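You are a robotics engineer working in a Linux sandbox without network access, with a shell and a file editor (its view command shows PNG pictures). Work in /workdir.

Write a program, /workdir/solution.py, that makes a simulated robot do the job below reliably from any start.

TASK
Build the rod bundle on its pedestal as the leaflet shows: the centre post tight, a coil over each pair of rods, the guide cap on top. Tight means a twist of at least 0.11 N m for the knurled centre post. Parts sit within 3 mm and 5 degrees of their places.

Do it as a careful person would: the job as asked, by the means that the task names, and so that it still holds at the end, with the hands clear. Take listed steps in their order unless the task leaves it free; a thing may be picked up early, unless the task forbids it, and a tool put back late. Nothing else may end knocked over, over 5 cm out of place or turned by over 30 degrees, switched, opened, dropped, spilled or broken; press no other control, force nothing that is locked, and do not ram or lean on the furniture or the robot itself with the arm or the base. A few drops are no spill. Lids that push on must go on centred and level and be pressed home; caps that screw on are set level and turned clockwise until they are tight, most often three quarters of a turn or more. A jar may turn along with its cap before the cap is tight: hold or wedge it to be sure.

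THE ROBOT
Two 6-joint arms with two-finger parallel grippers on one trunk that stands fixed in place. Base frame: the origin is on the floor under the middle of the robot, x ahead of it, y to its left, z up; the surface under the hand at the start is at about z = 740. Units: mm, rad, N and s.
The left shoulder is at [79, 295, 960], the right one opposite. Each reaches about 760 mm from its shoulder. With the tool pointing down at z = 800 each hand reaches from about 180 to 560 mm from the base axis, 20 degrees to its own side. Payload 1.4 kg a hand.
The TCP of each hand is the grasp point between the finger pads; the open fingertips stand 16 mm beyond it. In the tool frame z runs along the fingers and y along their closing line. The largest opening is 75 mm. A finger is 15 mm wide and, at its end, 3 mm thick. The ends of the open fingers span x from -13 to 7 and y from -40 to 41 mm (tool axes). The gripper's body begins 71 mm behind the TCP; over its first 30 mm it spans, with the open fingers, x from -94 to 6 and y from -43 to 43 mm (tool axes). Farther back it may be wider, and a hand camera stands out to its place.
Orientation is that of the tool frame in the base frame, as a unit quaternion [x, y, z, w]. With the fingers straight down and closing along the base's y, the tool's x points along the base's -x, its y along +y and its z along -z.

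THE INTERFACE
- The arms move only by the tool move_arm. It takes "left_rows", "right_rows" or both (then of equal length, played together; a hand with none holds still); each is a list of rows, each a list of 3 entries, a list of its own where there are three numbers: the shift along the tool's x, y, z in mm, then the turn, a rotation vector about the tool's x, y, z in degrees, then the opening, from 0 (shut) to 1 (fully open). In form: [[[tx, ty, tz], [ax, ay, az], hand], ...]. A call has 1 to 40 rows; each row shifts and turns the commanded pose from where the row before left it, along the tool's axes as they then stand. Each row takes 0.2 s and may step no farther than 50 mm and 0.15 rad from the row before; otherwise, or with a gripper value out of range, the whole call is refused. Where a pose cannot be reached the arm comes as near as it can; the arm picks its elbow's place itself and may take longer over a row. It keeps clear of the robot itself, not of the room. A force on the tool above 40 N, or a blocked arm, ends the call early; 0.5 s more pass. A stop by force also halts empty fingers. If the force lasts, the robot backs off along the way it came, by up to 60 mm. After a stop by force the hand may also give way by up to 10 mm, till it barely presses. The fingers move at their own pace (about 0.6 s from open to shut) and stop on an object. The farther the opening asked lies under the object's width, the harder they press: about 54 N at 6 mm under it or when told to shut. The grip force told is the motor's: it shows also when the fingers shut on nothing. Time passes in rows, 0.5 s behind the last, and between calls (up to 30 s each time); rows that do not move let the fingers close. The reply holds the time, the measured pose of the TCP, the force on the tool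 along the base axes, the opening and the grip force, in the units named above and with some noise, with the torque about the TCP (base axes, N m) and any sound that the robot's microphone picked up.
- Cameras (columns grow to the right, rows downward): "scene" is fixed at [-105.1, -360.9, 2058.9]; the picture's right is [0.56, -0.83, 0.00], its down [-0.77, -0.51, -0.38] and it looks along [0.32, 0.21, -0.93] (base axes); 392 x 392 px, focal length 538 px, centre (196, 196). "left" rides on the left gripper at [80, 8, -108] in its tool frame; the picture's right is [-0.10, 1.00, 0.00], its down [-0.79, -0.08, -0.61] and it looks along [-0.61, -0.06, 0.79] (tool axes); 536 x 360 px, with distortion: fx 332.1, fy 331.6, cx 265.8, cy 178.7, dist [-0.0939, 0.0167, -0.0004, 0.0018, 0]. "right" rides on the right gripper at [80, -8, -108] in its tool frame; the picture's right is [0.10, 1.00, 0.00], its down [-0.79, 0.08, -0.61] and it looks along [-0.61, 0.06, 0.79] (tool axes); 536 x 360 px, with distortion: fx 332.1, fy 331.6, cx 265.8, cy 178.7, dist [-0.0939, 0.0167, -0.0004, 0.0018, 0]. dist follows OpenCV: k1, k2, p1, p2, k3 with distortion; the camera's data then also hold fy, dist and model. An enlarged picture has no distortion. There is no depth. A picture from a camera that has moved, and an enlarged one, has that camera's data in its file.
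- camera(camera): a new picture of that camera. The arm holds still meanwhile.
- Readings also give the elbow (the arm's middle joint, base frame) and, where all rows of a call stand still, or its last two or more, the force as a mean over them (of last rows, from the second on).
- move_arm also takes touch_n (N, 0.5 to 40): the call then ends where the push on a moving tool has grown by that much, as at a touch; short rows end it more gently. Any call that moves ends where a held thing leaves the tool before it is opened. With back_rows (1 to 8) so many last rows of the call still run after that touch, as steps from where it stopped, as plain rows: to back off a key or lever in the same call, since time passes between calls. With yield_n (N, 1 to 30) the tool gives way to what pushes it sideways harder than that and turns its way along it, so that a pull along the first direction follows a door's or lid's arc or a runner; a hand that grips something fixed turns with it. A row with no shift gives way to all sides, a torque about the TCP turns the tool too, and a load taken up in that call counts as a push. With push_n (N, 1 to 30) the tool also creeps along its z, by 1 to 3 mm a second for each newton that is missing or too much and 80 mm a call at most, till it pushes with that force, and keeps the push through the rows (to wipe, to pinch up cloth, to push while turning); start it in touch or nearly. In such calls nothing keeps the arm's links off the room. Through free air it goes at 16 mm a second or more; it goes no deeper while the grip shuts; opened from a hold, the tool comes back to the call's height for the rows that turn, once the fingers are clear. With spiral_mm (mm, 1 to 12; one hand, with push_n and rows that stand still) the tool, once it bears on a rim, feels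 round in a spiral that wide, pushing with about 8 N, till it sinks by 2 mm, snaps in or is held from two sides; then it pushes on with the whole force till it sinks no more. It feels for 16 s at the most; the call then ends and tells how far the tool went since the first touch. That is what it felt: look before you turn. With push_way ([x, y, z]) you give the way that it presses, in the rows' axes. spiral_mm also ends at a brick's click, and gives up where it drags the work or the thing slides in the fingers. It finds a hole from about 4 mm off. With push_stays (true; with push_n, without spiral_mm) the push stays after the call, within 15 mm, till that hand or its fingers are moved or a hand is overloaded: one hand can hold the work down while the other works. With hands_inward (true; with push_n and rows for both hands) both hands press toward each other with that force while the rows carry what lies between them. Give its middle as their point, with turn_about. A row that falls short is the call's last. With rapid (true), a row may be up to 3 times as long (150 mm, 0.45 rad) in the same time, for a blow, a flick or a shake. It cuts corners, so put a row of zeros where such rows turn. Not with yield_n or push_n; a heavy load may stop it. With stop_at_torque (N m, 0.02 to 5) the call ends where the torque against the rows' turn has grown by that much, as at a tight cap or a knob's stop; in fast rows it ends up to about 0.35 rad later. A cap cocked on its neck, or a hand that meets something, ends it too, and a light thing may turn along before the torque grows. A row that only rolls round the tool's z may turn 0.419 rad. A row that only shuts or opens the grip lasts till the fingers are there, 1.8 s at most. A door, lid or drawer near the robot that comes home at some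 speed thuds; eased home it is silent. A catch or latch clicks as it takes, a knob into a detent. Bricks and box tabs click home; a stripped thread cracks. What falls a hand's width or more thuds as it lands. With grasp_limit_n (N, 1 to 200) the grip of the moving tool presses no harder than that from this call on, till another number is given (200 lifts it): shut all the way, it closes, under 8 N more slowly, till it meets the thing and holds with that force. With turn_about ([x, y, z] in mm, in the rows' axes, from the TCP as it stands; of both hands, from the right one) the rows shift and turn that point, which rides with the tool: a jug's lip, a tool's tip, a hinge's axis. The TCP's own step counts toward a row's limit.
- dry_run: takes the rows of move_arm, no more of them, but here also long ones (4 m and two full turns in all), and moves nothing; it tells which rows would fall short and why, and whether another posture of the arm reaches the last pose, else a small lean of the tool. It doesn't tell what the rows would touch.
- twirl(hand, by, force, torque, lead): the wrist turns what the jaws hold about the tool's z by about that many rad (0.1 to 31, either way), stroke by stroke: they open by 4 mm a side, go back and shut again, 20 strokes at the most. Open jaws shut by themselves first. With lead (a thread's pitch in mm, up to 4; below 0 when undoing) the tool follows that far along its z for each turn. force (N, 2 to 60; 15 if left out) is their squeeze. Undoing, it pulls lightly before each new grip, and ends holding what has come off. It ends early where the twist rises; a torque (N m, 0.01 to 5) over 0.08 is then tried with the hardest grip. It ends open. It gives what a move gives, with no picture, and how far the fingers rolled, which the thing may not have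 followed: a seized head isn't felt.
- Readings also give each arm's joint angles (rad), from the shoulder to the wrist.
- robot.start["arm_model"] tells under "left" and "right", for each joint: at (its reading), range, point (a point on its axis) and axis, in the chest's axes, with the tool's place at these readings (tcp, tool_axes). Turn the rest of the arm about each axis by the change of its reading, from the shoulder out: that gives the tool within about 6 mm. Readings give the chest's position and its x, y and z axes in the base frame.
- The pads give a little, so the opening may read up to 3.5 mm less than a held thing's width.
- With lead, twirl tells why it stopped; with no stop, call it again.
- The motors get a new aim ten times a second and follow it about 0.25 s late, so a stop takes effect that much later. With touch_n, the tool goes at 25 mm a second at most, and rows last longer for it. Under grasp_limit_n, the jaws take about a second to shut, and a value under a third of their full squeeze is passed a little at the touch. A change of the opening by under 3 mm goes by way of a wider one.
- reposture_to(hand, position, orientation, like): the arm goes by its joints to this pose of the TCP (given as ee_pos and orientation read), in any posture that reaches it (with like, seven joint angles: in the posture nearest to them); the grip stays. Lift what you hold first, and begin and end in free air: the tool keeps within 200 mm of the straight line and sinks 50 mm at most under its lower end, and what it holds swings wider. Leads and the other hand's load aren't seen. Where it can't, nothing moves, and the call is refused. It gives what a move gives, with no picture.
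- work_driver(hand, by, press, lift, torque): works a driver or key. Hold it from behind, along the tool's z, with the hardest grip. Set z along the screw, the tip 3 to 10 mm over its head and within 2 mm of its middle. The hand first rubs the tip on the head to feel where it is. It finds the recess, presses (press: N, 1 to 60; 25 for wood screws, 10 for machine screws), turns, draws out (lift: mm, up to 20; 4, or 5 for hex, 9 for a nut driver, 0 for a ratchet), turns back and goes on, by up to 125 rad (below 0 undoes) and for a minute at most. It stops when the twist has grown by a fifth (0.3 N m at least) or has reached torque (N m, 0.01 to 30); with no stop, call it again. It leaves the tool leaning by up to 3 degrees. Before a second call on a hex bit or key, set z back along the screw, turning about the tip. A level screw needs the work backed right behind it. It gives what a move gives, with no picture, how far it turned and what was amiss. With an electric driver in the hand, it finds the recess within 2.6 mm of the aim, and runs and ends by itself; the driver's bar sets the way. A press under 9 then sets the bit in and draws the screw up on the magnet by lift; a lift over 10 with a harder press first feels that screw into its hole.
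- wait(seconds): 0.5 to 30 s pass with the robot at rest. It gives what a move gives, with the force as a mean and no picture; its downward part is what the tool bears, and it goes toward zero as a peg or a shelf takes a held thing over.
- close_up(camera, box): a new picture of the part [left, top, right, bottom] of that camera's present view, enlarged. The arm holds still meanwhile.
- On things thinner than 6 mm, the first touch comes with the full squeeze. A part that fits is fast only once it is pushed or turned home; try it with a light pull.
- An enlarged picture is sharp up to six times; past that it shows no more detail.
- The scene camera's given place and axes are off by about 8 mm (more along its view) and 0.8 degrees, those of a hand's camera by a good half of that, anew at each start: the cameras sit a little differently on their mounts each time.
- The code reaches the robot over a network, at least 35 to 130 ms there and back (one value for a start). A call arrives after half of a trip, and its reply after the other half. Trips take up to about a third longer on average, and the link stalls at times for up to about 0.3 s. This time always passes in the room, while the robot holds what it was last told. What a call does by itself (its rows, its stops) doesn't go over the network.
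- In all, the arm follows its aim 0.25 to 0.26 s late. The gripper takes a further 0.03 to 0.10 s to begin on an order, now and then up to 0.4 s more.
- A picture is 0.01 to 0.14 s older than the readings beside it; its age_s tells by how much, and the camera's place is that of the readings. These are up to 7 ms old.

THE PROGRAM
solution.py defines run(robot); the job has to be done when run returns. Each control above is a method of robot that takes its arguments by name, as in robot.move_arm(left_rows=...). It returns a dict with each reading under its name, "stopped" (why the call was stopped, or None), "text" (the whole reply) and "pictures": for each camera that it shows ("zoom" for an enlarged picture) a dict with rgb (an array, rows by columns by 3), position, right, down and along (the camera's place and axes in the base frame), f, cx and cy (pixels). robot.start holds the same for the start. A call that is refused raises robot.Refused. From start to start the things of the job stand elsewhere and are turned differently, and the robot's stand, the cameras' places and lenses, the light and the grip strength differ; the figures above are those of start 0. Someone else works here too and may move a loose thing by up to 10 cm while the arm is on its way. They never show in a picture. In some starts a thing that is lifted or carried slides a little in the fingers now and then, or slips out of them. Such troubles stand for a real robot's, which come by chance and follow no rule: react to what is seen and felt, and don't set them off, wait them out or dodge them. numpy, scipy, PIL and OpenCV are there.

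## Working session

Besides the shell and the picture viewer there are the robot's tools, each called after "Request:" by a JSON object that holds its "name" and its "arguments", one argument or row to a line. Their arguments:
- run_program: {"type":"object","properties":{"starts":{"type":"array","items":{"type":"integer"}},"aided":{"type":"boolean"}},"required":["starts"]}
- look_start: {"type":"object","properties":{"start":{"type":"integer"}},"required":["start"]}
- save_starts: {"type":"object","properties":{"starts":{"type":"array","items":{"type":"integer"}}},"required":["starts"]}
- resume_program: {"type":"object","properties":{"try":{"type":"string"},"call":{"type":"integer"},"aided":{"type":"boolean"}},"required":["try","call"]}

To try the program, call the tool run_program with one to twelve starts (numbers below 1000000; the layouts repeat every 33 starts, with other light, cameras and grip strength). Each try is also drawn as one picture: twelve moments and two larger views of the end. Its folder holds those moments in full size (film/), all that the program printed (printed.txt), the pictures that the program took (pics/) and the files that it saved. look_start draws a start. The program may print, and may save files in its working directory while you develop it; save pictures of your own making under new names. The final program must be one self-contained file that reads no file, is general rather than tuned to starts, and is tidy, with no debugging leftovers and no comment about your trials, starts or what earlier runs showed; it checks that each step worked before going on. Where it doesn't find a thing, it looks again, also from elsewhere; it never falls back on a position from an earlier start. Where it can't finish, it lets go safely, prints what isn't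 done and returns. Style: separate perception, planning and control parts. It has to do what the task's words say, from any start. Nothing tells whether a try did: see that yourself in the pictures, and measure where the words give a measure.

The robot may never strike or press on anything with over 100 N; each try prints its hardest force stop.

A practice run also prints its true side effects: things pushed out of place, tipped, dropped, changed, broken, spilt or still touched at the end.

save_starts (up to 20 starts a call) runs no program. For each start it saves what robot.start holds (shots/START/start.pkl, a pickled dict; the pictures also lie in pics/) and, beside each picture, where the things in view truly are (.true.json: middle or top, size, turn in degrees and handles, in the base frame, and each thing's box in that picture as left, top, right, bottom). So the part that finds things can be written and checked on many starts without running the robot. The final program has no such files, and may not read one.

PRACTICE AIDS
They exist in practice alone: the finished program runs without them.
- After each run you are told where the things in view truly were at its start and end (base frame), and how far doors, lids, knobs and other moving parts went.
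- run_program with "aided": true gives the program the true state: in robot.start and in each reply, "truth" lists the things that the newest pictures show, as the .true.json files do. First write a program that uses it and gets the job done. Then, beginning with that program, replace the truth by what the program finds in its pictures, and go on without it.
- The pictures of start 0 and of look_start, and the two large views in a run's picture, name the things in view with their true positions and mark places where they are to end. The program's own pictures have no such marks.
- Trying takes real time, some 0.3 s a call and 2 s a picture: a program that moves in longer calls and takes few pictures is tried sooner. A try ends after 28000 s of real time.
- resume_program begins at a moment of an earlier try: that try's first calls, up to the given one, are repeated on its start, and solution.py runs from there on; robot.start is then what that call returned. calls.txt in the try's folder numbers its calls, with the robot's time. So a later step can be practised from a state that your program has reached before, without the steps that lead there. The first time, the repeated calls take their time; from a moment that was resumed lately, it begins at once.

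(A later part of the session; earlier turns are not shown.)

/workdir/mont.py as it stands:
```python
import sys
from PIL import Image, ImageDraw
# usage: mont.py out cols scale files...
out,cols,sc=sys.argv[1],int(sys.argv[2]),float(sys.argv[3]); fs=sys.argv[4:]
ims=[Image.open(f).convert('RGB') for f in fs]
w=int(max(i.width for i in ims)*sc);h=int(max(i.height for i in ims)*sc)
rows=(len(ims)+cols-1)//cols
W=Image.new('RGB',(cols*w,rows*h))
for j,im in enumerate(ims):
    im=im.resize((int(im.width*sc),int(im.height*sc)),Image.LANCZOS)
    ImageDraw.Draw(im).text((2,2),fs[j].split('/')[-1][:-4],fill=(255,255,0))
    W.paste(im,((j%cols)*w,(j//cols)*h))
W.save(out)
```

View /workdir/v/a.png

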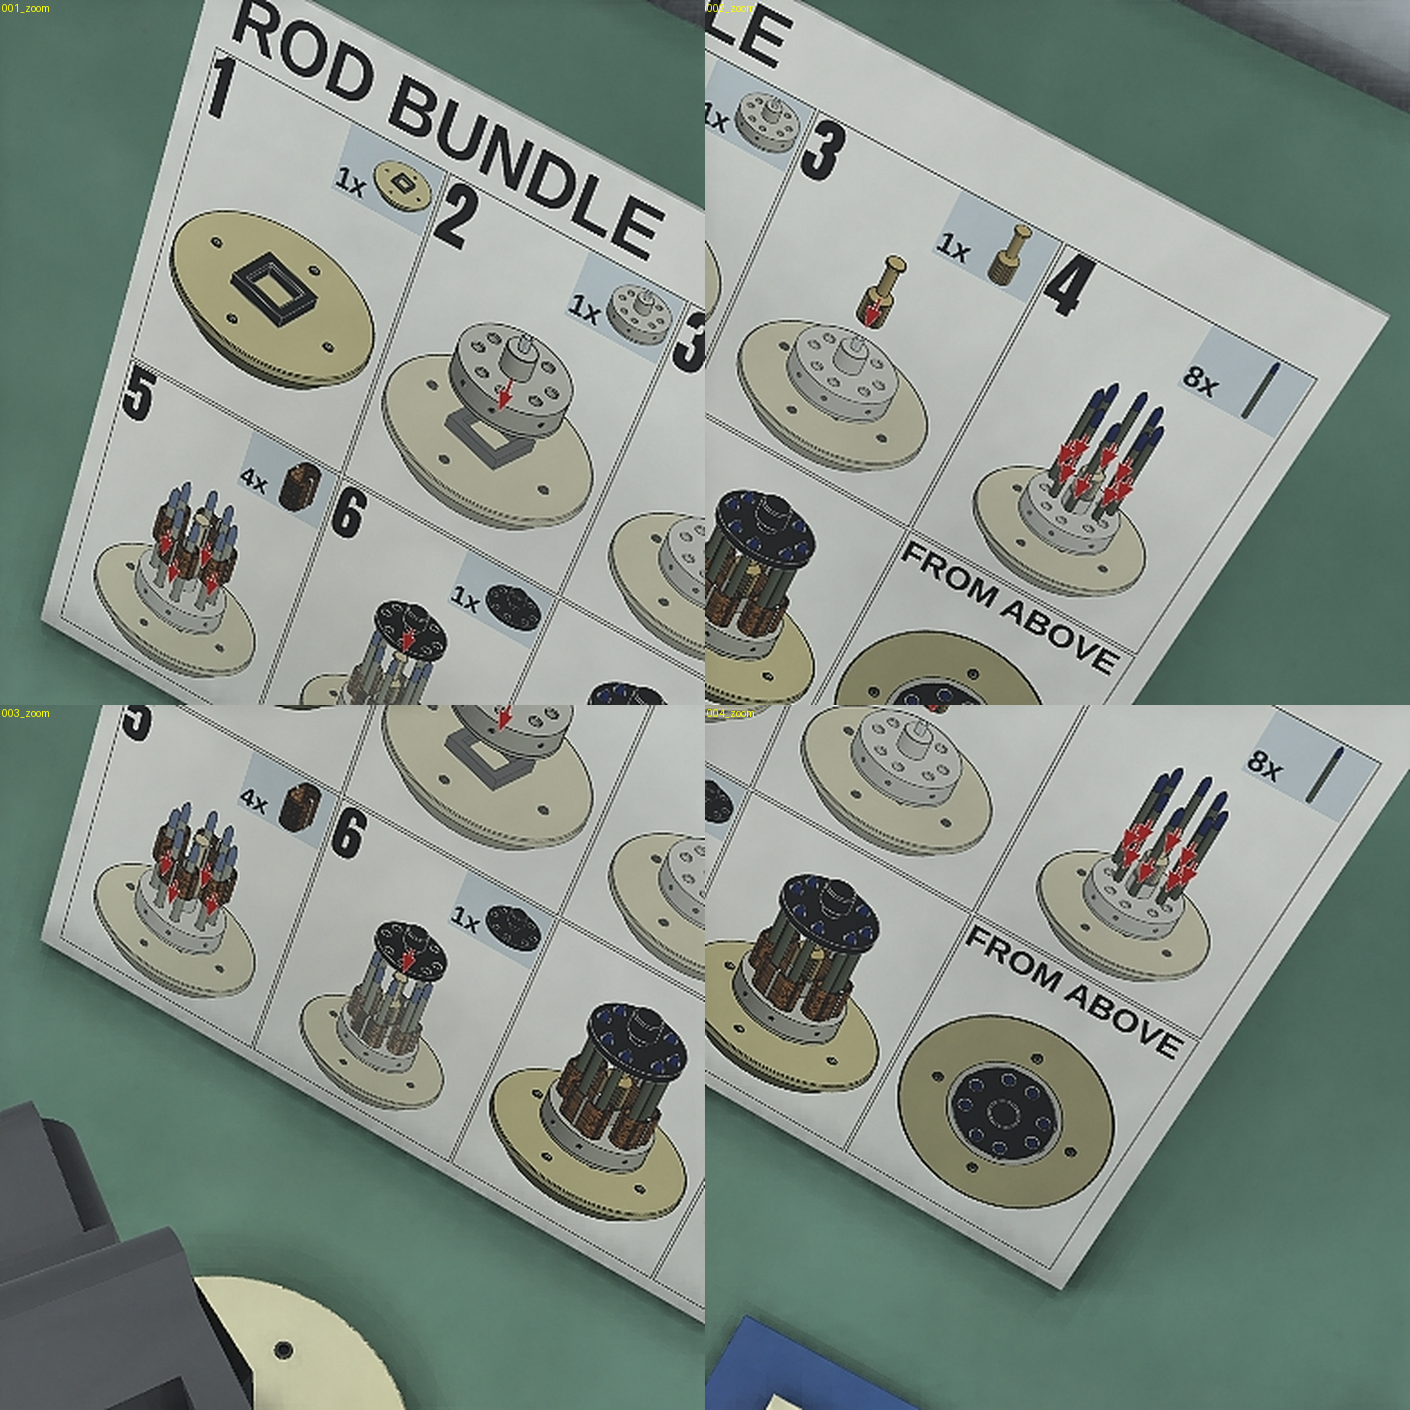

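```bash
mkdir -p /workdir/dev && cd /workdir && cat > dev/base.py <<'E'
import numpy as np, cv2, pickle, time
from scipy.spatial.transform import Rotation as Rot
np.set_printoptions(precision=2,suppress=True,linewidth=200)
def T_(R,p):
    T=np.eye(4);T[:3,:3]=R;T[:3,3]=p;return T
def inv(T): return T_(T[:3,:3].T,-T[:3,:3].T@T[:3,3])
def rot(ax,deg): return Rot.from_euler(ax,deg,degrees=True).as_matrix()
DOWN=np.diag([-1.,1,-1])
def down(yaw=0,pitch=0,side=0): return rot('z',yaw)@rot('y',-pitch)@rot('x',side)@DOWN
def campose(p): return T_(np.array([p['right'],p['down'],p['along']]).T,p['position'])
class Arm:
    def __init__(s,robot,side):
        s.robot,s.side=robot,side; s.r=robot.start; s.cmd=s.pose(); s.open=s.r[side+'_grip_width']/75 if s.r[side+'_grip_width']<74 else 1.
        if side in s.r.get('pictures',{}):
            s.pic0=s.r['pictures'][side]; s.mount=inv(s.pose())@campose(s.pic0)
    def pose(s): return T_(Rot.from_quat(s.r[s.side+'_orientation']).as_matrix(),s.r[s.side+'_ee_pos'])
    def rows(s,a,b,op,step=40,ang=0.13):
        d=inv(a)@b; rv=Rot.from_matrix(d[:3,:3]).as_rotvec()
        n=int(max(1,np.ceil(np.linalg.norm(d[:3,3])/step),np.ceil(np.linalg.norm(rv)/ang)))
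        out=[]
        for i in range(n):
            Ri=Rot.from_rotvec(rv*i/n).as_matrix()
            out.append([(Ri.T@d[:3,3]/n).tolist(),np.degrees(rv/n).tolist(),float(op)])
        return out
    def go(s,T,op=None,step=40,**kw):
        if op is not None: s.open=op
        rows=s.rows(s.cmd,T,s.open,step)
        for i in range(0,len(rows),40):
            s.r=s.robot.move_arm(**{s.side+'_rows':rows[i:i+40]},**kw)
            if s.r['stopped']:
                print('STOP',s.r['stopped']); s.cmd=s.pose(); return False
        s.cmd=T.copy()
        if 'short' in s.r['text']: print([l for l in s.r['text'].split('\n') if 'short' in l])
        return True
    def cam(s): return s.pose()@s.mount
    def zoom(s,P,mm):
        c=inv(s.cam())@np.r_[P,1]; p=s.pic0
        x,y=c[:2]/c[2]; r2=x*x+y*y; k=1+p['dist'][0]*r2+p['dist'][1]*r2*r2
        u,v=p['cx']+p['f']*x*k,p['cy']+p['fy']*y*k
        h=mm/c[2]*p['f']/2; w=h*536/360
        box=[max(0,u-w),max(0,v-h),min(536,u+w),min(360,v+h)]
        return s.robot.close_up(camera=s.side,box=[int(b) for b in box])
    def view(s,P,dist,R,ray=(0,-0.15,1)):
        ray=np.array(ray)/np.linalg.norm(ray)
        return T_(R,np.array(P)-R@(s.mount[:3,:3]@ray*dist+s.mount[:3,3]))
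LOG=[]
def log(tag,r):
    LOG.append((tag,r)); 
def dump(): pickle.dump(LOG,open('log.pkl','wb'))
def truth(r,name): return [t for t in r['truth'] if name in t['name']]
E
cat > dev/e2.py <<'E'
def run(robot):
    R=Arm(robot,'right');L=Arm(robot,'left')
    tr=robot.start
    def shoot(A,tag,P,mm,dist,yaw,pitch):
        T=A.view(P,dist,down(yaw,pitch))
        up=A.cmd.copy(); up[2,3]=max(up[2,3],930); A.go(up)
        up=T.copy(); up[2,3]=max(up[2,3],930); A.go(up)
        A.go(T)
        print(tag,T[:3,3],A.pose()[:3,3],A.r[A.side+'_joint angles'])
        log(tag,A.r);log(tag+'_full',robot.camera(camera=A.side)); log(tag+'_z',A.zoom(P,mm))
    shoot(R,'collar',[319,-121,776],130,230,0,-15)
    shoot(R,'collar_s',[319,-121,776],110,260,0,35)
    shoot(R,'cap',[282,-267,757],110,230,0,-15)
    shoot(R,'post',[582,-325,772],100,230,0,20)
    shoot(R,'ped',[430,40,770],200,260,30,-15)
    shoot(R,'ped2',[430,40,770],100,220,30,10)
    R.go(T_(down(),[300,-250,950]))
    shoot(L,'coil',[329,418,757],70,230,0,-25)
    shoot(L,'coil2',[588,352,757],70,230,0,20)
    shoot(L,'rods',[460,250,800],200,320,0,15)
    dump()
E
cat dev/base.py dev/e2.py > solution.py
```

```text
(no output)
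```

Request:
{"name": "run_program", "arguments": {
  "starts": [1]
}}

```text
start 1: the program ran to its end; ended at 38 s after 46 calls; force stops 0; side effects: none; picture: runs/005_start1/film.png
truly, at the start (base frame, mm): rod collar middle [319.0, -121.0, 776.0], turned -137.0 degrees; blue-tipped rod middle [436.0, 308.0, 810.0], turned -89.0 degrees; blue-tipped rod middle [437.0, 270.0, 810.0], turned -89.0 degrees; blue-tipped rod middle [437.0, 232.0, 810.0], turned -89.0 degrees; blue-tipped rod middle [438.0, 194.0, 810.0], turned -89.0 degrees; blue-tipped rod middle [480.0, 309.0, 810.0], turned -89.0 degrees; blue-tipped rod middle [481.0, 271.0, 810.0], turned -89.0 degrees; blue-tipped rod middle [481.0, 233.0, 810.0], turned -89.0 degrees; blue-tipped rod middle [482.0, 195.0, 810.0], turned -89.0 degrees; tied copper coil middle [355.0, 298.0, 765.0], turned -51.0 degrees; tied copper coil middle [588.0, 352.0, 757.0], turned 125.0 degrees; tied copper coil middle [329.0, 418.0, 757.0], turned 52.0 degrees; tied copper coil middle [366.0, 239.0, 765.0], turned -179.0 degrees; guide cap middle [282.0, -267.0, 757.0], turned -105.0 degrees; knurled centre post middle [582.0, -325.0, 772.0], turned 42.0 degrees; setting pedestal middle [430.0, 40.0, 761.0], turned -90.0 degrees
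truly, at the end (base frame, mm): rod collar middle [319.0, -121.0, 776.0], turned -137.0 degrees; blue-tipped rod middle [436.0, 308.0, 810.0], turned -89.0 degrees; blue-tipped rod middle [437.0, 270.0, 810.0], turned -89.0 degrees; blue-tipped rod middle [437.0, 232.0, 810.0], turned -89.0 degrees; blue-tipped rod middle [438.0, 194.0, 810.0], turned -89.0 degrees; blue-tipped rod middle [480.0, 309.0, 810.0], turned -89.0 degrees; blue-tipped rod middle [481.0, 271.0, 810.0], turned -89.0 degrees; blue-tipped rod middle [481.0, 233.0, 810.0], turned -89.0 degrees; blue-tipped rod middle [482.0, 195.0, 810.0], turned -89.0 degrees; tied copper coil middle [355.0, 298.0, 765.0], turned -51.0 degrees; tied copper coil middle [588.0, 352.0, 757.0], turned 125.0 degrees; tied copper coil middle [329.0, 418.0, 757.0], turned 52.0 degrees; tied copper coil middle [366.0, 239.0, 765.0], turned -179.0 degrees; guide cap middle [282.0, -267.0, 757.0], turned -105.0 degrees; knurled centre post middle [582.0, -325.0, 772.0], turned 42.0 degrees; rod board middle [431.0, 251.0, 753.0], turned -89.0 degrees
collar [ 311.8  -124.74  874.31] [ 314.  -124.1  877.8] [0.48, 0.553, 0.0, 1.597, 1.211, 1.457, 0.469]
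collar_s [ 212.09 -126.09  846.74] [ 212.7 -123.6  850.8] [1.082, -0.222, 0.0, 2.599, 0.442, 2.1, 1.0]
cap [ 274.8  -270.74  855.31] [ 274.1 -270.6  858. ] [0.099, 0.314, 0.0, 2.042, 1.033, 1.548, 0.096]
post [ 519.72 -328.74  848.4 ] [ 522.7 -330.   856. ] [-0.065, 0.646, 0.0, 1.466, 0.67, 1.553, -0.059]
['right hand out of reach, approached as far as the arm can: row 6 (row 6: joint 4 at its end (1 is at the shoulder); short by 17.0 mm and 0.035 rad)']
ped [419.96  28.32 897.36] [ 472.2 -128.3  903.8] [0.398, 0.948, 0.0, 0.738, 1.431, 1.609, 0.106]
ped2 [395.48  16.27 848.31] [ 461.6 -131.4  849.5] [0.421, 0.483, 0.0, 1.775, 0.433, 1.66, 0.105]
['left hand out of reach, approached as far as the arm can: row 4 (row 4: joint 4 at its end (1 is at the shoulder); short by 19.0 mm and 0.052 rad)']
coil [340.21 421.35 854.55] [336.6 405.5 863.3] [-0.272, 0.672, 0.0, 1.525, 1.302, 1.67, -0.251]
coil2 [526.95 355.35 833.91] [524.8 342.9 855.5] [-0.094, 0.613, 0.0, 1.532, 0.581, 1.541, -0.093]
rods [343.35 257.77 946.51] [334.4 242.5 951.6] [0.213, -0.094, 0.0, 2.023, 0.894, 1.632, 0.195]
```

```bash
cd /workdir && ls runs/005_start1 runs/005_start1/pics | head -60; python3 mont.py v/a.png 3 1.2 runs/005_start1/pics/*_zoom.png
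```

```text
runs/005_start1:
calls.txt
film
film.png
log.pkl
pics
printed.txt
solution.py

runs/005_start1/pics:
000_left.json
000_left.png
000_right.json
000_right.png
000_scene.json
000_scene.png
004_right.json
004_right.png
005_zoom.json
005_zoom.png
010_right.json
010_right.png
011_zoom.json
011_zoom.png
016_right.json
016_right.png
017_zoom.json
017_zoom.png
021_right.json
021_right.png
022_zoom.json
022_zoom.png
027_right.json
027_right.png
028_zoom.json
028_zoom.png
033_right.json
033_right.png
034_zoom.json
034_zoom.png
040_left.json
040_left.png
041_zoom.json
041_zoom.png
046_left.json
046_left.png
047_zoom.json
047_zoom.png
051_left.json
051_left.png
052_zoom.json
052_zoom.png
```

View /workdir/v/a.png

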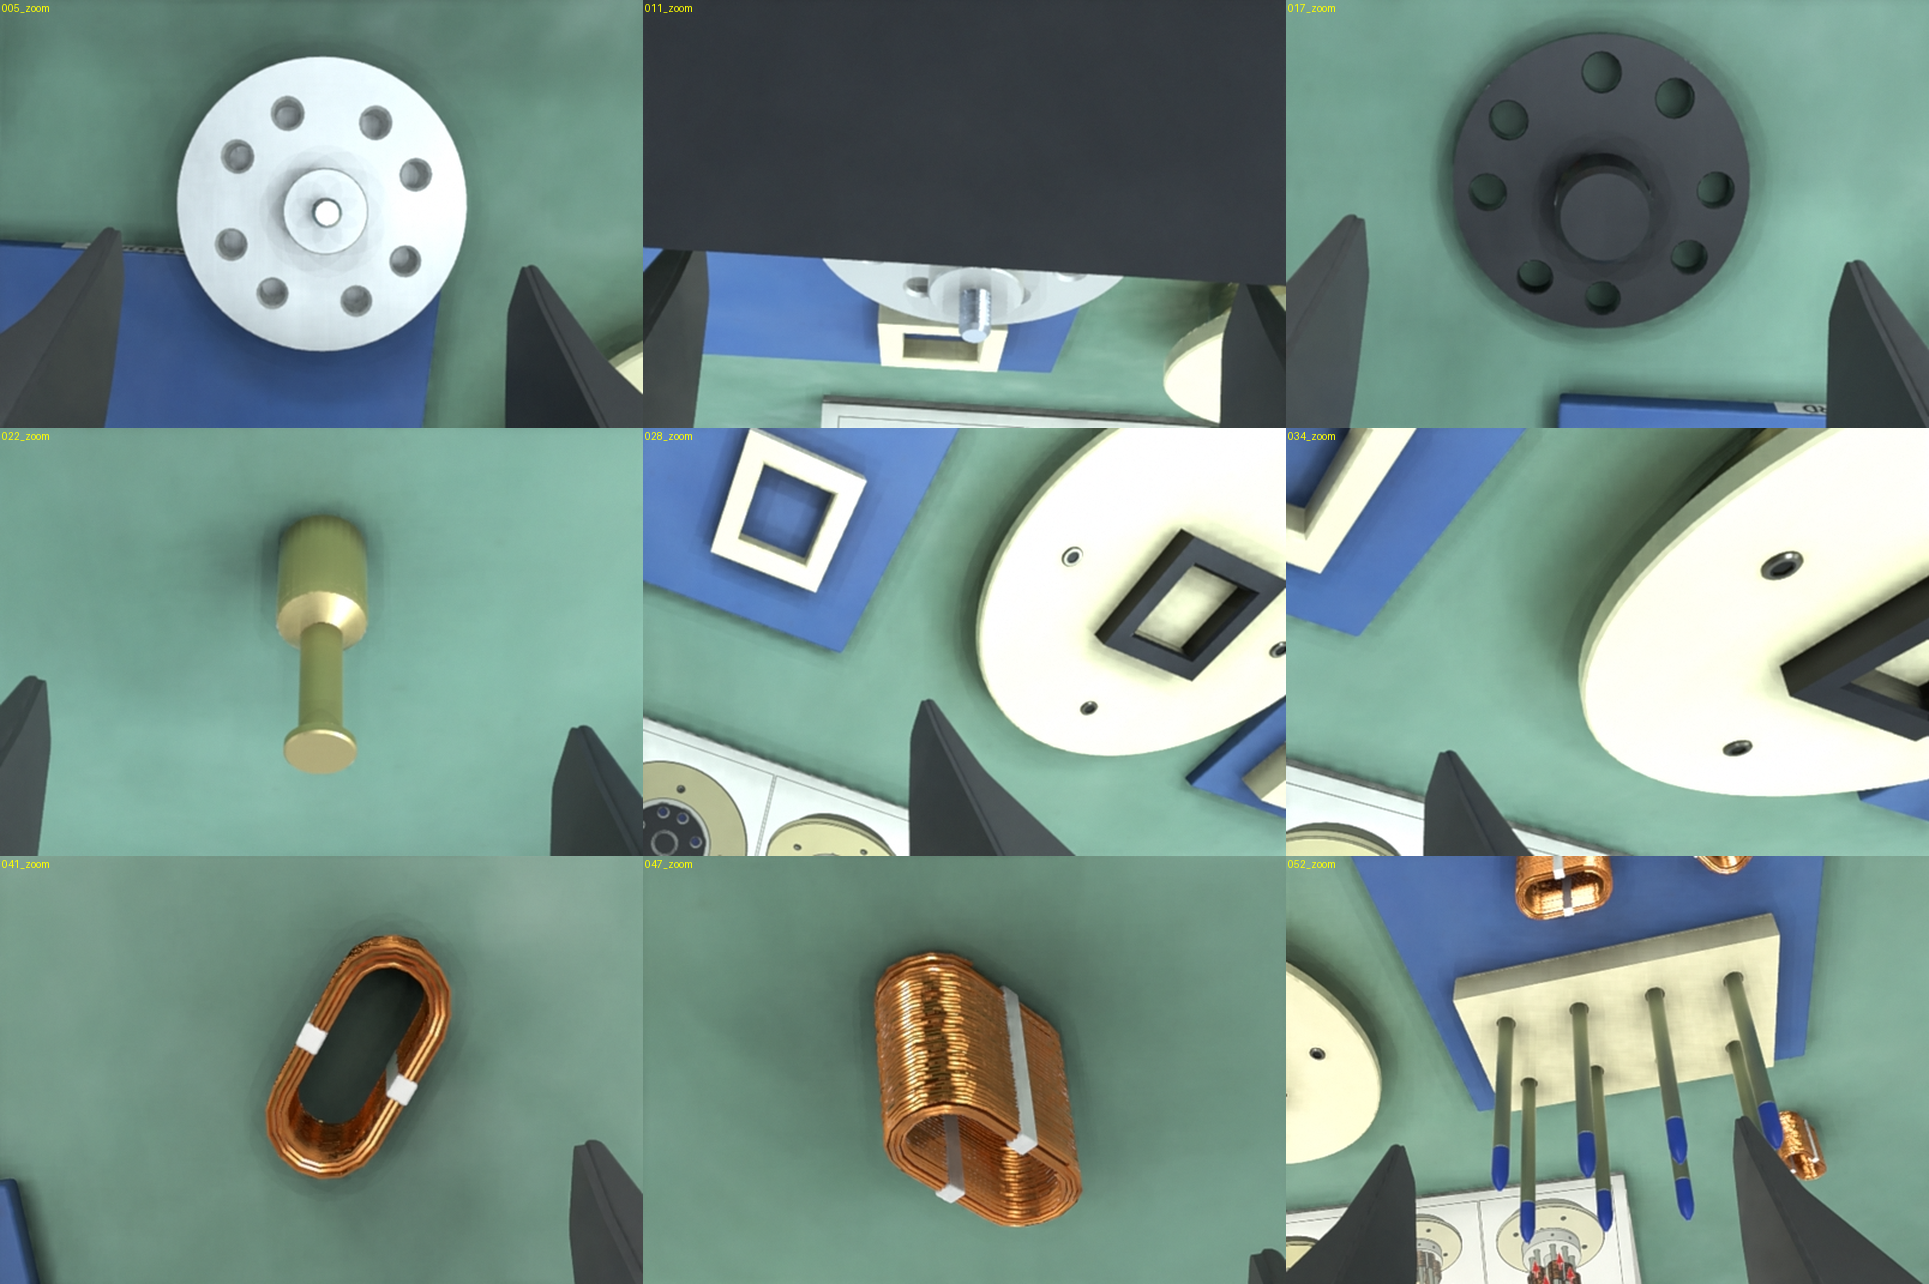

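```bash
cd /workdir && cat > dev/k0.py <<'E'
import sys; sys.path.insert(0,'dev')
from base import *
np.set_printoptions(precision=3)
def rj(ax,pt,a):
    R=Rot.from_rotvec(np.array(ax)*a).as_matrix(); return T_(R,pt-R@pt)
for side in ['left','right']:
  for i in [0,1,2,8,12]:
    d=pickle.load(open(f'shots/{i}/start.pkl','rb')); m=d['arm_model'][side]
    T=np.eye(4); out=[]
    for j in [0,1,3,4,5,6]:
        ax=T[:3,:3]@np.array(m['axis'][j]); ax/=np.linalg.norm(ax); pt=(T@np.r_[m['point'][j],1])[:3]
        out.append((np.round(pt,1),np.round(ax,3)))
        ref=np.pi/2 if j==5 else 0
        T=rj(ax,pt,ref-m['at'][j])@T
    tool=T@T_(np.array(m['tool_axes']).T,m['tcp'])
    print(side,i,*[o[0] for o in out],tool[:3,3])
    if i==0: print([o[1] for o in out],tool[:3,:3])
    a=Arm.__new__(Arm);a.side=side;a.r=d
    M=inv(a.pose())@campose(d['pictures'][side]); print('     mount',M[:3,3],Rot.from_matrix(M[:3,:3]).as_rotvec(degrees=True), 'elbow',np.array(d[side+'_elbow'])-np.array(d['chest position'])-m['point'][3], d['chest position'])
E
python3 dev/k0.py
```

```text
left 0 [ 60.  300.  -40.9] [ 80.  299.9   0. ] [ 80. 300. 264.] [ 19.9 299.9 509. ] [-19.6 300.  583. ] [ 19.8 300.  618.3] [ 63.81  299.993 749.266]
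[array([ 0.,  0., -1.]), array([0., 1., 0.]), array([ 0.,  1., -0.]), array([ 0.,  1., -0.]), array([-1.,  0., -0.]), array([ 0.,  0., -1.])] [[ 1.  0. -0.]
 [-0.  1. -0.]
 [ 0.  0.  1.]]
     mount [  80.268    8.606 -107.612] [-28.435 -31.4    91.81 ] elbow [-2.1  0.7  1.4] [0.0, -0.0, 960.0]
left 1 [ 60.  300.  -40.9] [ 80. 300.   0.] [ 80. 300. 264.] [ 20.1 300.  508.9] [-19.4 300.  582.9] [ 20.1 300.  618.2] [ 64.089 300.038 749.134]
     mount [  80.585    7.945 -107.616] [-28.384 -31.422  91.884] elbow [-1.   2.1  2.1] [-0.2, 0.1, 960.0]
left 2 [ 60.  300.  -40.9] [ 80. 300.   0.] [ 80. 300. 264.] [ 20.  299.9 509. ] [-19.5 300.  583.1] [ 20.  300.  618.4] [ 64.01  300.008 749.44 ]
     mount [  78.752    8.639 -107.697] [-28.427 -31.447  91.727] elbow [ 0.8 -0.6  1.2] [0.1, -0.1, 959.9]
left 8 [ 60.  300.  -40.9] [ 80.  299.9   0. ] [ 80. 300. 264.] [ 20.  299.9 509. ] [-19.6 300.  582.9] [ 20.  300.  618.3] [ 64.007 299.948 749.196]
     mount [  78.7      7.675 -107.429] [-28.393 -31.345  91.771] elbow [1.  0.7 0.6] [0.1, -0.1, 959.8]
left 12 [ 60.  300.  -40.9] [ 80. 300.   0.] [ 80. 300. 264.] [ 20.  299.9 509. ] [-19.5 300.  583. ] [ 19.9 300.  618.3] [ 63.854 299.973 749.314]
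     mount [  80.688    8.051 -107.926] [-28.432 -31.399  91.874] elbow [ 1.1 -2.6 -0.7] [-0.0, -0.0, 960.0]
right 0 [  60.  -300.   -40.9] [  80.  -299.9    0. ] [  80. -300.  264.] [  20.1 -300.   509. ] [ -19.3 -300.   583. ] [  20.1 -300.   618.3] [  64.093 -300.052  749.276]
[array([0., 0., 1.]), array([0., 1., 0.]), array([ 0.,  1., -0.]), array([ 0.,  1., -0.]), array([ 1., -0., -0.]), array([0., 0., 1.])] [[ 1.  0.  0.]
 [-0.  1.  0.]
 [-0.  0.  1.]]
     mount [  79.015   -7.572 -107.587] [-30.538 -27.725  81.074] elbow [ 0.  -1.7  1.9] [0.0, -0.0, 960.0]
right 1 [  60.  -300.   -40.9] [  80. -300.    0.] [  80.  -300.   264.1] [  20. -300.  509.] [ -19.5 -300.   583.1] [  20.1 -300.   618.3] [  64.035 -299.946  749.357]
     mount [  79.56    -6.621 -107.54 ] [-30.522 -27.873  81.207] elbow [-2.2  0.7 -1.8] [-0.2, 0.1, 960.0]
right 2 [  60.  -300.   -40.9] [  79.9 -300.    -0. ] [  80.  -299.9  264. ] [  19.9 -300.   509. ] [ -19.6 -300.   583. ] [  20.  -300.   618.3] [  63.976 -300.004  749.288]
     mount [  79.058   -8.656 -107.719] [-30.518 -27.716  81.116] elbow [4.8 0.7 2.1] [0.1, -0.1, 959.9]
right 8 [  60.  -300.   -40.9] [  80. -300.   -0.] [  80. -300.  264.] [  20.  -299.9  509. ] [ -19.5 -300.   583. ] [  20.  -300.   618.3] [  63.979 -300.021  749.388]
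     mount [  80.293   -8.516 -107.746] [-30.576 -27.715  81.149] elbow [ 0.2 -1.5 -0.6] [0.1, -0.1, 959.8]
right 12 [  60.  -300.   -40.9] [  80.  -299.9   -0. ] [  80. -300.  264.] [  20.  -300.   509.1] [ -19.5 -300.   583.1] [  20.  -300.   618.4] [  64.08  -300.021  749.346]
     mount [  78.97    -7.041 -107.576] [-30.54  -27.625  81.14 ] elbow [-0.3  0.9 -1. ] [-0.0, -0.0, 960.0]
```

```bash
cd /workdir && cat > dev/kin.py <<'E'
# ---- kinematics
class Kin:
    UP,FX,FZ,WR,TX,TZ=264.,-60.,245.,74.,44.,166.3
    LO=np.array([-2.583,-1.535,0.035,-1.535,0.035,-2.059]); HI=np.array([3.019,2.059,3.054,1.535,3.106,2.059])
    def __init__(s,side):
        s.sg=1. if side=='right' else -1.; s.base=np.array([60.,-300*s.sg,960.])
    def frames(s,q):
        r=lambda ax,a:Rot.from_euler(ax,a).as_matrix()
        Ts=[T_(r('z',s.sg*q[0]),s.base)]
        Ts.append(Ts[-1]@T_(r('y',q[1]),[20,0,0]))
        Ts.append(Ts[-1]@T_(r('y',q[2]),[0,0,s.UP]))
        Ts.append(Ts[-1]@T_(r('y',q[3]),[s.FX,0,s.FZ]))
        Ts.append(Ts[-1]@T_(r('x',s.sg*(q[4]-np.pi/2)),[0,0,s.WR]))
        Ts.append(Ts[-1]@T_(r('z',s.sg*q[5]),[0,0,0]))
        Ts.append(Ts[-1]@T_(np.eye(3),[s.TX,0,s.TZ]))
        return Ts
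    def fk(s,q): return s.frames(q)[-1]
    def ik(s,T):
        R=T[:3,:3]; w=T[:3,3]-R@[s.TX,0,s.TZ]-s.base
        a=np.arctan2(w[1],w[0]); Rz=Rot.from_euler('z',a).as_matrix(); Rl=Rz.T@R; w=Rz.T@w
        p,y,r=Rot.from_matrix(Rl).as_euler('YXZ')
        if p<-1: p+=2*np.pi
        x,z=w[0]-20-s.WR*np.sin(p),w[2]-s.WR*np.cos(p)
        F=np.hypot(s.FX,s.FZ); d=np.hypot(x,z); c=(d*d-s.UP**2-F*F)/(2*s.UP*F)
        if abs(c)>1: return None
        e=np.arccos(c); q2=np.arctan2(x,z)-np.arctan2(F*np.sin(e),s.UP+F*np.cos(e)); q3=e+np.arctan2(-s.FX,s.FZ)
        return np.array([s.sg*a,q2,q3,p-q2-q3,np.pi/2+s.sg*y,s.sg*r])
    def margin(s,T):
        q=s.ik(T)
        if q is None: return -1.
        lo=s.LO.copy(); lo[2]=0.4
        return float(min((q-lo).min(),(s.HI-q).min()))
def joints(r,side): return np.array(r[side+'_joint angles'])[[0,1,3,4,5,6]]
E
cat > dev/k1.py <<'E'
exec(open('dev/base.py').read());exec(open('dev/kin.py').read())
for tag,r in pickle.load(open('runs/005_start1/log.pkl','rb')):
    if 'left_ee_pos' not in r: continue
    for side in ['left','right']:
        k=Kin(side);a=Arm.__new__(Arm);a.side=side;a.r=r;q=joints(r,side)
        d=inv(k.fk(q))@a.pose()
        print(tag,side,d[:3,3],Rot.from_matrix(d[:3,:3]).as_rotvec(degrees=True),np.degrees(k.ik(a.pose())-q),q[2])
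E
python3 dev/k1.py
```

```text
collar left [-0.29 -0.21 -0.27] [ 0.07 -0.13 -0.  ] [ 0.   -0.06 -0.03 -0.04 -0.07  0.  ] 1.955
collar right [0.1  0.01 0.25] [ 0.04 -0.    0.03] [ 0.02 -0.    0.06 -0.04  0.03  0.05] 1.597
collar_s left [ 0.21 -0.21  0.15] [ 0.07 -0.01  0.  ] [ 0.   -0.06  0.08 -0.04 -0.07  0.  ] 1.953
collar_s right [-0.2   0.29 -0.03] [-0.07  0.02  0.03] [-0.05 -0.01 -0.03 -0.04 -0.07 -0.05] 2.599
cap left [ 0.11 -0.21  0.15] [ 0.07 -0.01  0.  ] [ 0.   -0.04  0.06 -0.04 -0.07  0.  ] 1.953
cap right [-0.04  0.09  0.19] [0.03 0.13 0.01] [ 0.02  0.15 -0.09  0.07  0.01  0.03] 2.042
post left [ 0.11 -0.21  0.15] [ 0.07 -0.01  0.  ] [ 0.   -0.04  0.06 -0.04 -0.07  0.  ] 1.953
post right [-0.49 -0.27 -0.23] [ 0.07 -0.11 -0.05] [-0.   -0.04 -0.01 -0.06  0.06 -0.06] 1.466
ped left [ 0.11 -0.21  0.15] [ 0.07 -0.01  0.  ] [ 0.   -0.04  0.06 -0.04 -0.07  0.  ] 1.953
ped right [0.38 0.19 0.26] [0.05 0.09 0.02] [ 0.04 -0.    0.08  0.01  0.05  0.06] 0.738
ped2 left [ 0.11 -0.21  0.15] [ 0.07 -0.01  0.  ] [ 0.   -0.04  0.06 -0.04 -0.07  0.  ] 1.953
ped2 right [-0.15  0.01  0.2 ] [ 0.02 -0.03  0.04] [ 0.    0.04 -0.02 -0.04  0.02  0.04] 1.775
coil left [-0.04 -0.01 -0.12] [ 0.04 -0.01 -0.05] [-0.02  0.   -0.04  0.03 -0.03  0.03] 1.525
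coil right [-0.28  0.07 -0.24] [-0.07 -0.08 -0.04] [-0.03 -0.04 -0.03  0.01 -0.09 -0.07] 2.295
coil2 left [ 0.39 -0.08 -0.  ] [ 0.07  0.07 -0.08] [-0.03  0.    0.02  0.06 -0.07  0.06] 1.532
coil2 right [ 0.46  0.14 -0.01] [-0.09  0.04 -0.03] [-0.03 -0.05  0.07  0.03 -0.09 -0.07] 2.293
rods left [-0.44  0.08 -0.27] [ 0.05 -0.18 -0.01] [-0.04 -0.11  0.04 -0.11 -0.03 -0.04] 2.023
rods right [0.71 0.12 0.38] [-0.1   0.15 -0.01] [-0.03  0.07  0.07  0.03 -0.09 -0.07] 2.293
```

```bash
cd /workdir && cat > dev/e3.py <<'E'
def run(robot):
    R=Arm(robot,'right');L=Arm(robot,'left')
    r=robot.start
    if not truth(r,'pedestal'):
        L.go(T_(down(),[300,400,950]));R.go(T_(down(),[300,-400,950])); r=robot.camera(camera='scene')
    P=np.array(truth(r,'pedestal')[0]['centre'])+[0,0,12]
    log('ped',P)
    rng=np.random.default_rng(int(r['left_ee_pos'][0]))
    for A,B in [(R,L),(L,R)]:
        k=Kin(A.side)
        B.go(T_(down(),[290,k.sg*420,970]))
        n=0
        while n<24:
            yaw=rng.uniform(-120,120)
            T=A.view(P,rng.uniform(240,340),down(yaw,rng.uniform(-25,30),rng.uniform(-20,20)),ray=(rng.uniform(-.3,.3),rng.uniform(-0.25,-.1),1))
            c=(T@A.mount)[:3,3]
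            if k.margin(T)<0.08 or T[2,3]<905 or c[2]<930 or c[0]<200 or T[0,3]<200 or T[0,3]>P[0]+60 or T[1,3]*k.sg>120: continue
            q0,q1=k.ik(A.cmd),k.ik(T)
            pts=[k.fk(q0+(q1-q0)*t) for t in np.linspace(0,1,6)]
            if min(p[2,3] for p in pts)<900: continue
            rows=sum([A.rows(a,b,1) for a,b in zip(pts,pts[1:])],[])
            if len(rows)>40: continue
            A.r=robot.move_arm(**{A.side+'_rows':rows})
            A.cmd=T
            if A.r['stopped'] or 'short' in A.r['text']:
                print(A.r['text']); A.cmd=A.pose()
            z=A.zoom(P,230)
            log(A.side,dict(r=A.r,z=z,cmd=T,q0=q0)); n+=1
    dump()
E
cat dev/base.py dev/kin.py dev/e3.py > solution.py
```

```text
(no output)
```

Request:
{"name": "run_program", "arguments": {
  "starts": [0,4,12],
  "aided": true
}}

```text
start 0: the program ran to its end; ended at 146 s after 98 calls; force stops 0; side effects: none; picture: runs/006_start0/film.png
truly, at the start (base frame, mm): rod collar middle [233.0, -294.0, 772.0], turned -3.0 degrees; blue-tipped rod middle [386.0, 212.0, 810.0], turned -90.0 degrees; blue-tipped rod middle [386.0, 174.0, 810.0], turned -90.0 degrees; blue-tipped rod middle [386.0, 136.0, 810.0], turned -90.0 degrees; blue-tipped rod middle [386.0, 98.0, 810.0], turned -90.0 degrees; blue-tipped rod middle [430.0, 212.0, 810.0], turned -90.0 degrees; blue-tipped rod middle [430.0, 174.0, 810.0], turned -90.0 degrees; blue-tipped rod middle [430.0, 136.0, 810.0], turned -90.0 degrees; blue-tipped rod middle [430.0, 98.0, 810.0], turned -90.0 degrees; tied copper coil middle [251.0, 206.0, 757.0], turned -172.0 degrees; tied copper coil middle [271.0, -23.0, 757.0], turned 6.0 degrees; tied copper coil middle [391.0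, 296.0, 757.0], turned -88.0 degrees; tied copper coil middle [331.0, 234.0, 765.0], turned 180.0 degrees; guide cap middle [424.0, -371.0, 765.0], turned 78.0 degrees; knurled centre post middle [421.0, -153.0, 765.0], turned -65.0 degrees; setting pedestal middle [380.0, -60.0, 761.0], turned -90.0 degrees
truly, at the end (base frame, mm): rod collar middle [233.0, -294.0, 772.0], turned -3.0 degrees; blue-tipped rod middle [386.0, 212.0, 810.0], turned -90.0 degrees; blue-tipped rod middle [386.0, 174.0, 810.0], turned -90.0 degrees; blue-tipped rod middle [386.0, 136.0, 810.0], turned -90.0 degrees; blue-tipped rod middle [386.0, 98.0, 810.0], turned -90.0 degrees; blue-tipped rod middle [430.0, 212.0, 810.0], turned -90.0 degrees; blue-tipped rod middle [430.0, 174.0, 810.0], turned -90.0 degrees; blue-tipped rod middle [430.0, 136.0, 810.0], turned -90.0 degrees; blue-tipped rod middle [430.0, 98.0, 810.0], turned -90.0 degrees; tied copper coil middle [251.0, 206.0, 757.0], turned -172.0 degrees; tied copper coil middle [271.0, -23.0, 757.0], turned 6.0 degrees; tied copper coil middle [391.0, 296.0, 757.0], turned -88.0 degrees; tied copper coil middle [331.0, 234.0, 765.0], turned 180.0 degrees; guide cap middle [424.0, -371.0, 765.0], turned 78.0 degrees; knurled centre post middle [421.0, -153.0, 765.0], turned -65.0 degrees; setting pedestal middle [380.0, -60.0, 761.0], turned -90.0 degrees

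start 4: the program ran to its end; ended at 154 s after 98 calls; force stops 0; side effects: none; picture: runs/006_start4/film.png
truly, at the start (base frame, mm): rod collar middle [277.0, -281.0, 780.0], turned -21.0 degrees; blue-tipped rod middle [386.0, 212.0, 810.0], turned -90.0 degrees; blue-tipped rod middle [386.0, 174.0, 810.0], turned -90.0 degrees; blue-tipped rod middle [386.0, 136.0, 810.0], turned -90.0 degrees; blue-tipped rod middle [386.0, 98.0, 810.0], turned -90.0 degrees; blue-tipped rod middle [430.0, 212.0, 810.0], turned -90.0 degrees; blue-tipped rod middle [430.0, 174.0, 810.0], turned -90.0 degrees; blue-tipped rod middle [430.0, 136.0, 810.0], turned -90.0 degrees; blue-tipped rod middle [430.0, 98.0, 810.0], turned -90.0 degrees; tied copper coil middle [193.0, 129.0, 757.0], turned -138.0 degrees; tied copper coil middle [299.0, 124.0, 765.0], turned -48.0 degrees; tied copper coil middle [224.0, -136.0, 757.0], turned 9.0 degrees; tied copper coil middle [450.0, 272.0, 761.0], turned 180.0 degrees; guide cap middle [525.0, -413.0, 757.0], turned 32.0 degrees; knurled centre post middle [249.0, -420.0, 772.0], turned 93.0 degrees; setting pedestal middle [380.0, -60.0, 761.0], turned -90.0 degrees
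truly, at the end (base frame, mm): rod collar middle [277.0, -281.0, 780.0], turned -21.0 degrees; blue-tipped rod middle [386.0, 212.0, 810.0], turned -90.0 degrees; blue-tipped rod middle [386.0, 174.0, 810.0], turned -90.0 degrees; blue-tipped rod middle [386.0, 136.0, 810.0], turned -90.0 degrees; blue-tipped rod middle [386.0, 98.0, 810.0], turned -90.0 degrees; blue-tipped rod middle [430.0, 212.0, 810.0], turned -90.0 degrees; blue-tipped rod middle [430.0, 174.0, 810.0], turned -90.0 degrees; blue-tipped rod middle [430.0, 136.0, 810.0], turned -90.0 degrees; blue-tipped rod middle [430.0, 98.0, 810.0], turned -90.0 degrees; tied copper coil middle [193.0, 129.0, 757.0], turned -138.0 degrees; tied copper coil middle [299.0, 124.0, 765.0], turned -48.0 degrees; tied copper coil middle [224.0, -136.0, 757.0], turned 9.0 degrees; tied copper coil middle [450.0, 272.0, 761.0], turned 180.0 degrees; guide cap middle [525.0, -413.0, 757.0], turned 32.0 degrees; knurled centre post middle [249.0, -420.0, 772.0], turned 93.0 degrees; setting pedestal middle [380.0, -60.0, 761.0], turned -90.0 degrees

start 12: the program ran to its end; ended at 157 s after 98 calls; force stops 0; side effects: none; picture: runs/006_start12/film.png
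truly, at the start (base frame, mm): rod collar middle [321.0, -191.0, 775.0], turned 68.0 degrees; blue-tipped rod middle [436.0, 262.0, 810.0], turned -90.0 degrees; blue-tipped rod middle [436.0, 224.0, 810.0], turned -90.0 degrees; blue-tipped rod middle [436.0, 186.0, 810.0], turned -90.0 degrees; blue-tipped rod middle [436.0, 148.0, 810.0], turned -90.0 degrees; blue-tipped rod middle [480.0, 262.0, 810.0], turned -90.0 degrees; blue-tipped rod middle [480.0, 224.0, 810.0], turned -90.0 degrees; blue-tipped rod middle [480.0, 186.0, 810.0], turned -90.0 degrees; blue-tipped rod middle [480.0, 148.0, 810.0], turned -90.0 degrees; tied copper coil middle [529.0, 235.0, 762.0], turned 76.0 degrees; tied copper coil middle [274.0, 217.0, 757.0], turned 155.0 degrees; tied copper coil middle [347.0, 367.0, 757.0], turned -97.0 degrees; tied copper coil middle [254.0, -62.0, 757.0], turned 57.0 degrees; guide cap middle [499.0, -340.0, 763.0], turned 47.0 degrees; knurled centre post middle [528.0, -125.0, 772.0], turned 124.0 degrees; setting pedestal middle [430.0, -10.0, 761.0], turned -90.0 degrees
truly, at the end (base frame, mm): rod collar middle [321.0, -191.0, 775.0], turned 68.0 degrees; blue-tipped rod middle [436.0, 262.0, 810.0], turned -90.0 degrees; blue-tipped rod middle [436.0, 224.0, 810.0], turned -90.0 degrees; blue-tipped rod middle [436.0, 186.0, 810.0], turned -90.0 degrees; blue-tipped rod middle [436.0, 148.0, 810.0], turned -90.0 degrees; blue-tipped rod middle [480.0, 262.0, 810.0], turned -90.0 degrees; blue-tipped rod middle [480.0, 224.0, 810.0], turned -90.0 degrees; blue-tipped rod middle [480.0, 186.0, 810.0], turned -90.0 degrees; blue-tipped rod middle [480.0, 148.0, 810.0], turned -90.0 degrees; tied copper coil middle [529.0, 235.0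, 762.0], turned 76.0 degrees; tied copper coil middle [274.0, 217.0, 757.0], turned 155.0 degrees; tied copper coil middle [347.0, 367.0, 757.0], turned -97.0 degrees; tied copper coil middle [254.0, -62.0, 757.0], turned 57.0 degrees; guide cap middle [499.0, -340.0, 763.0], turned 47.0 degrees; knurled centre post middle [528.0, -125.0, 772.0], turned 124.0 degrees; setting pedestal middle [430.0, -10.0, 761.0], turned -90.0 degrees
```

```bash
cd /workdir; ls runs; python3 mont.py v/a.png 6 0.55 $(ls runs/*_start0/pics/*_zoom.png | awk 'NR%2==0')
```

```text
002_start1
004_start1
005_start1
006_start0
006_start12
006_start4
```

View /workdir/v/a.png

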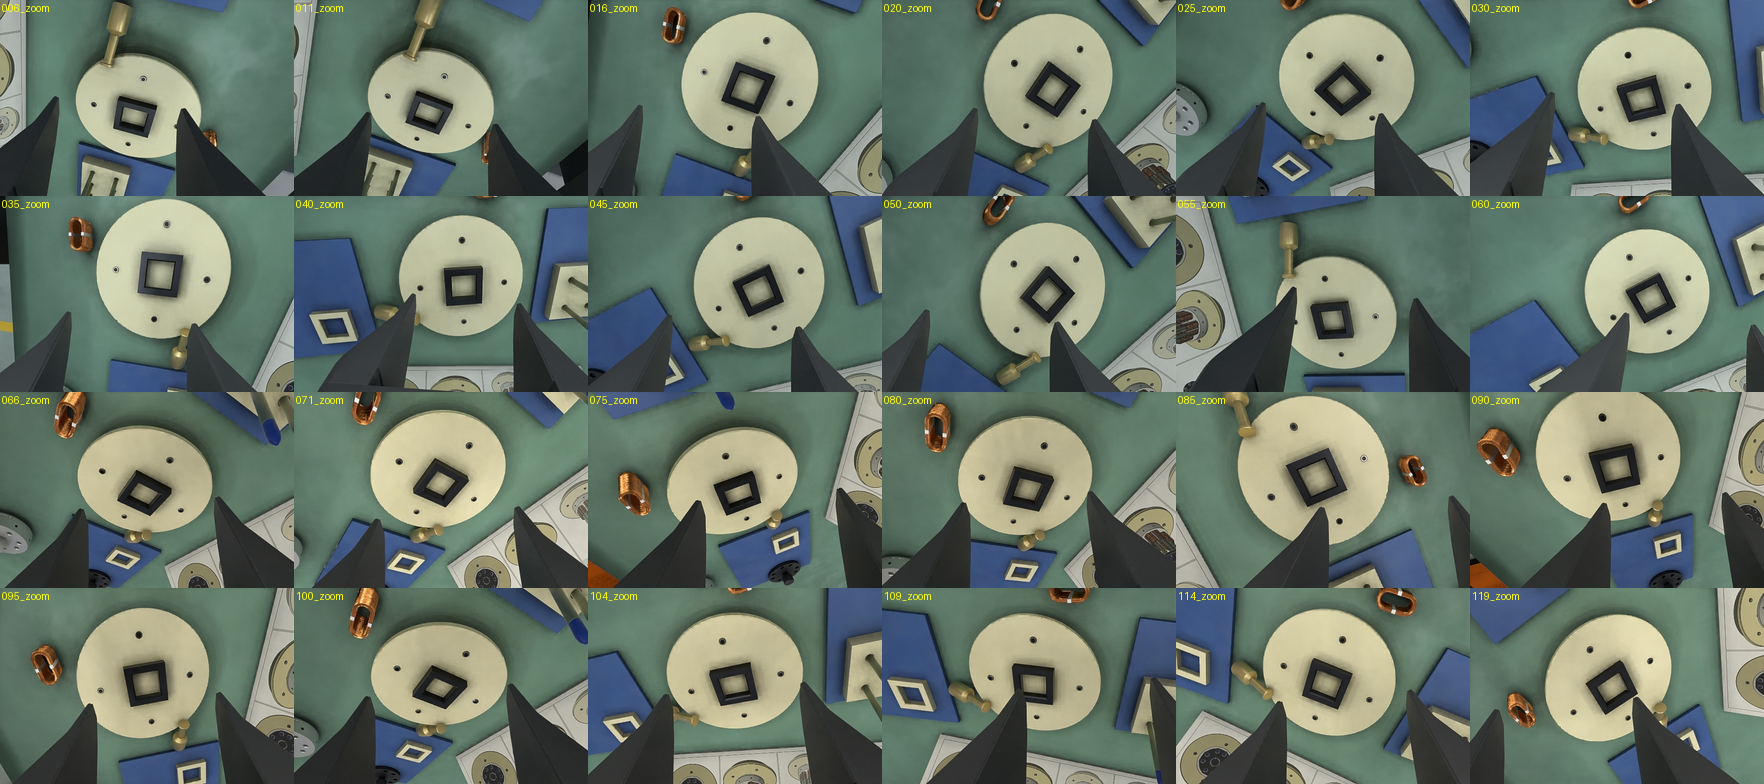

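```bash
cd /workdir && python3 - <<'E'
import pickle,cv2,numpy as np
L=pickle.load(open('runs/006_start0/log.pkl','rb'))
ims=[]
for i in [5,15,27,29]:
    im=L[i][1]['z']['pictures']['zoom']['rgb']; 
    g=(im.sum(2)<200)&(cv2.blur((im.sum(2)>500).astype('f'),(151,151))>0.55)
    y,x=np.nonzero(g);x,y=int(np.median(x)),int(np.median(y))
    ims.append(cv2.resize(cv2.getRectSubPix((255*(im/255.)**0.6).astype('uint8'),(150,150),(x,y)),None,fx=3,fy=3,interpolation=cv2.INTER_CUBIC))
cv2.imwrite('v/a.png',np.hstack(ims)[:,:,::-1])
E
```

```text
numpy/_core/fromnumeric.py:3860: RuntimeWarning: Mean of empty slice.
  return _methods._mean(a, axis=axis, dtype=dtype,
numpy/_core/_methods.py:144: RuntimeWarning: invalid value encountered in scalar divide
  ret = ret.dtype.type(ret / rcount)
Traceback (most recent call last):
  File "<stdin>", line 7, in <module>
ValueError: cannot convert float NaN to integer
```

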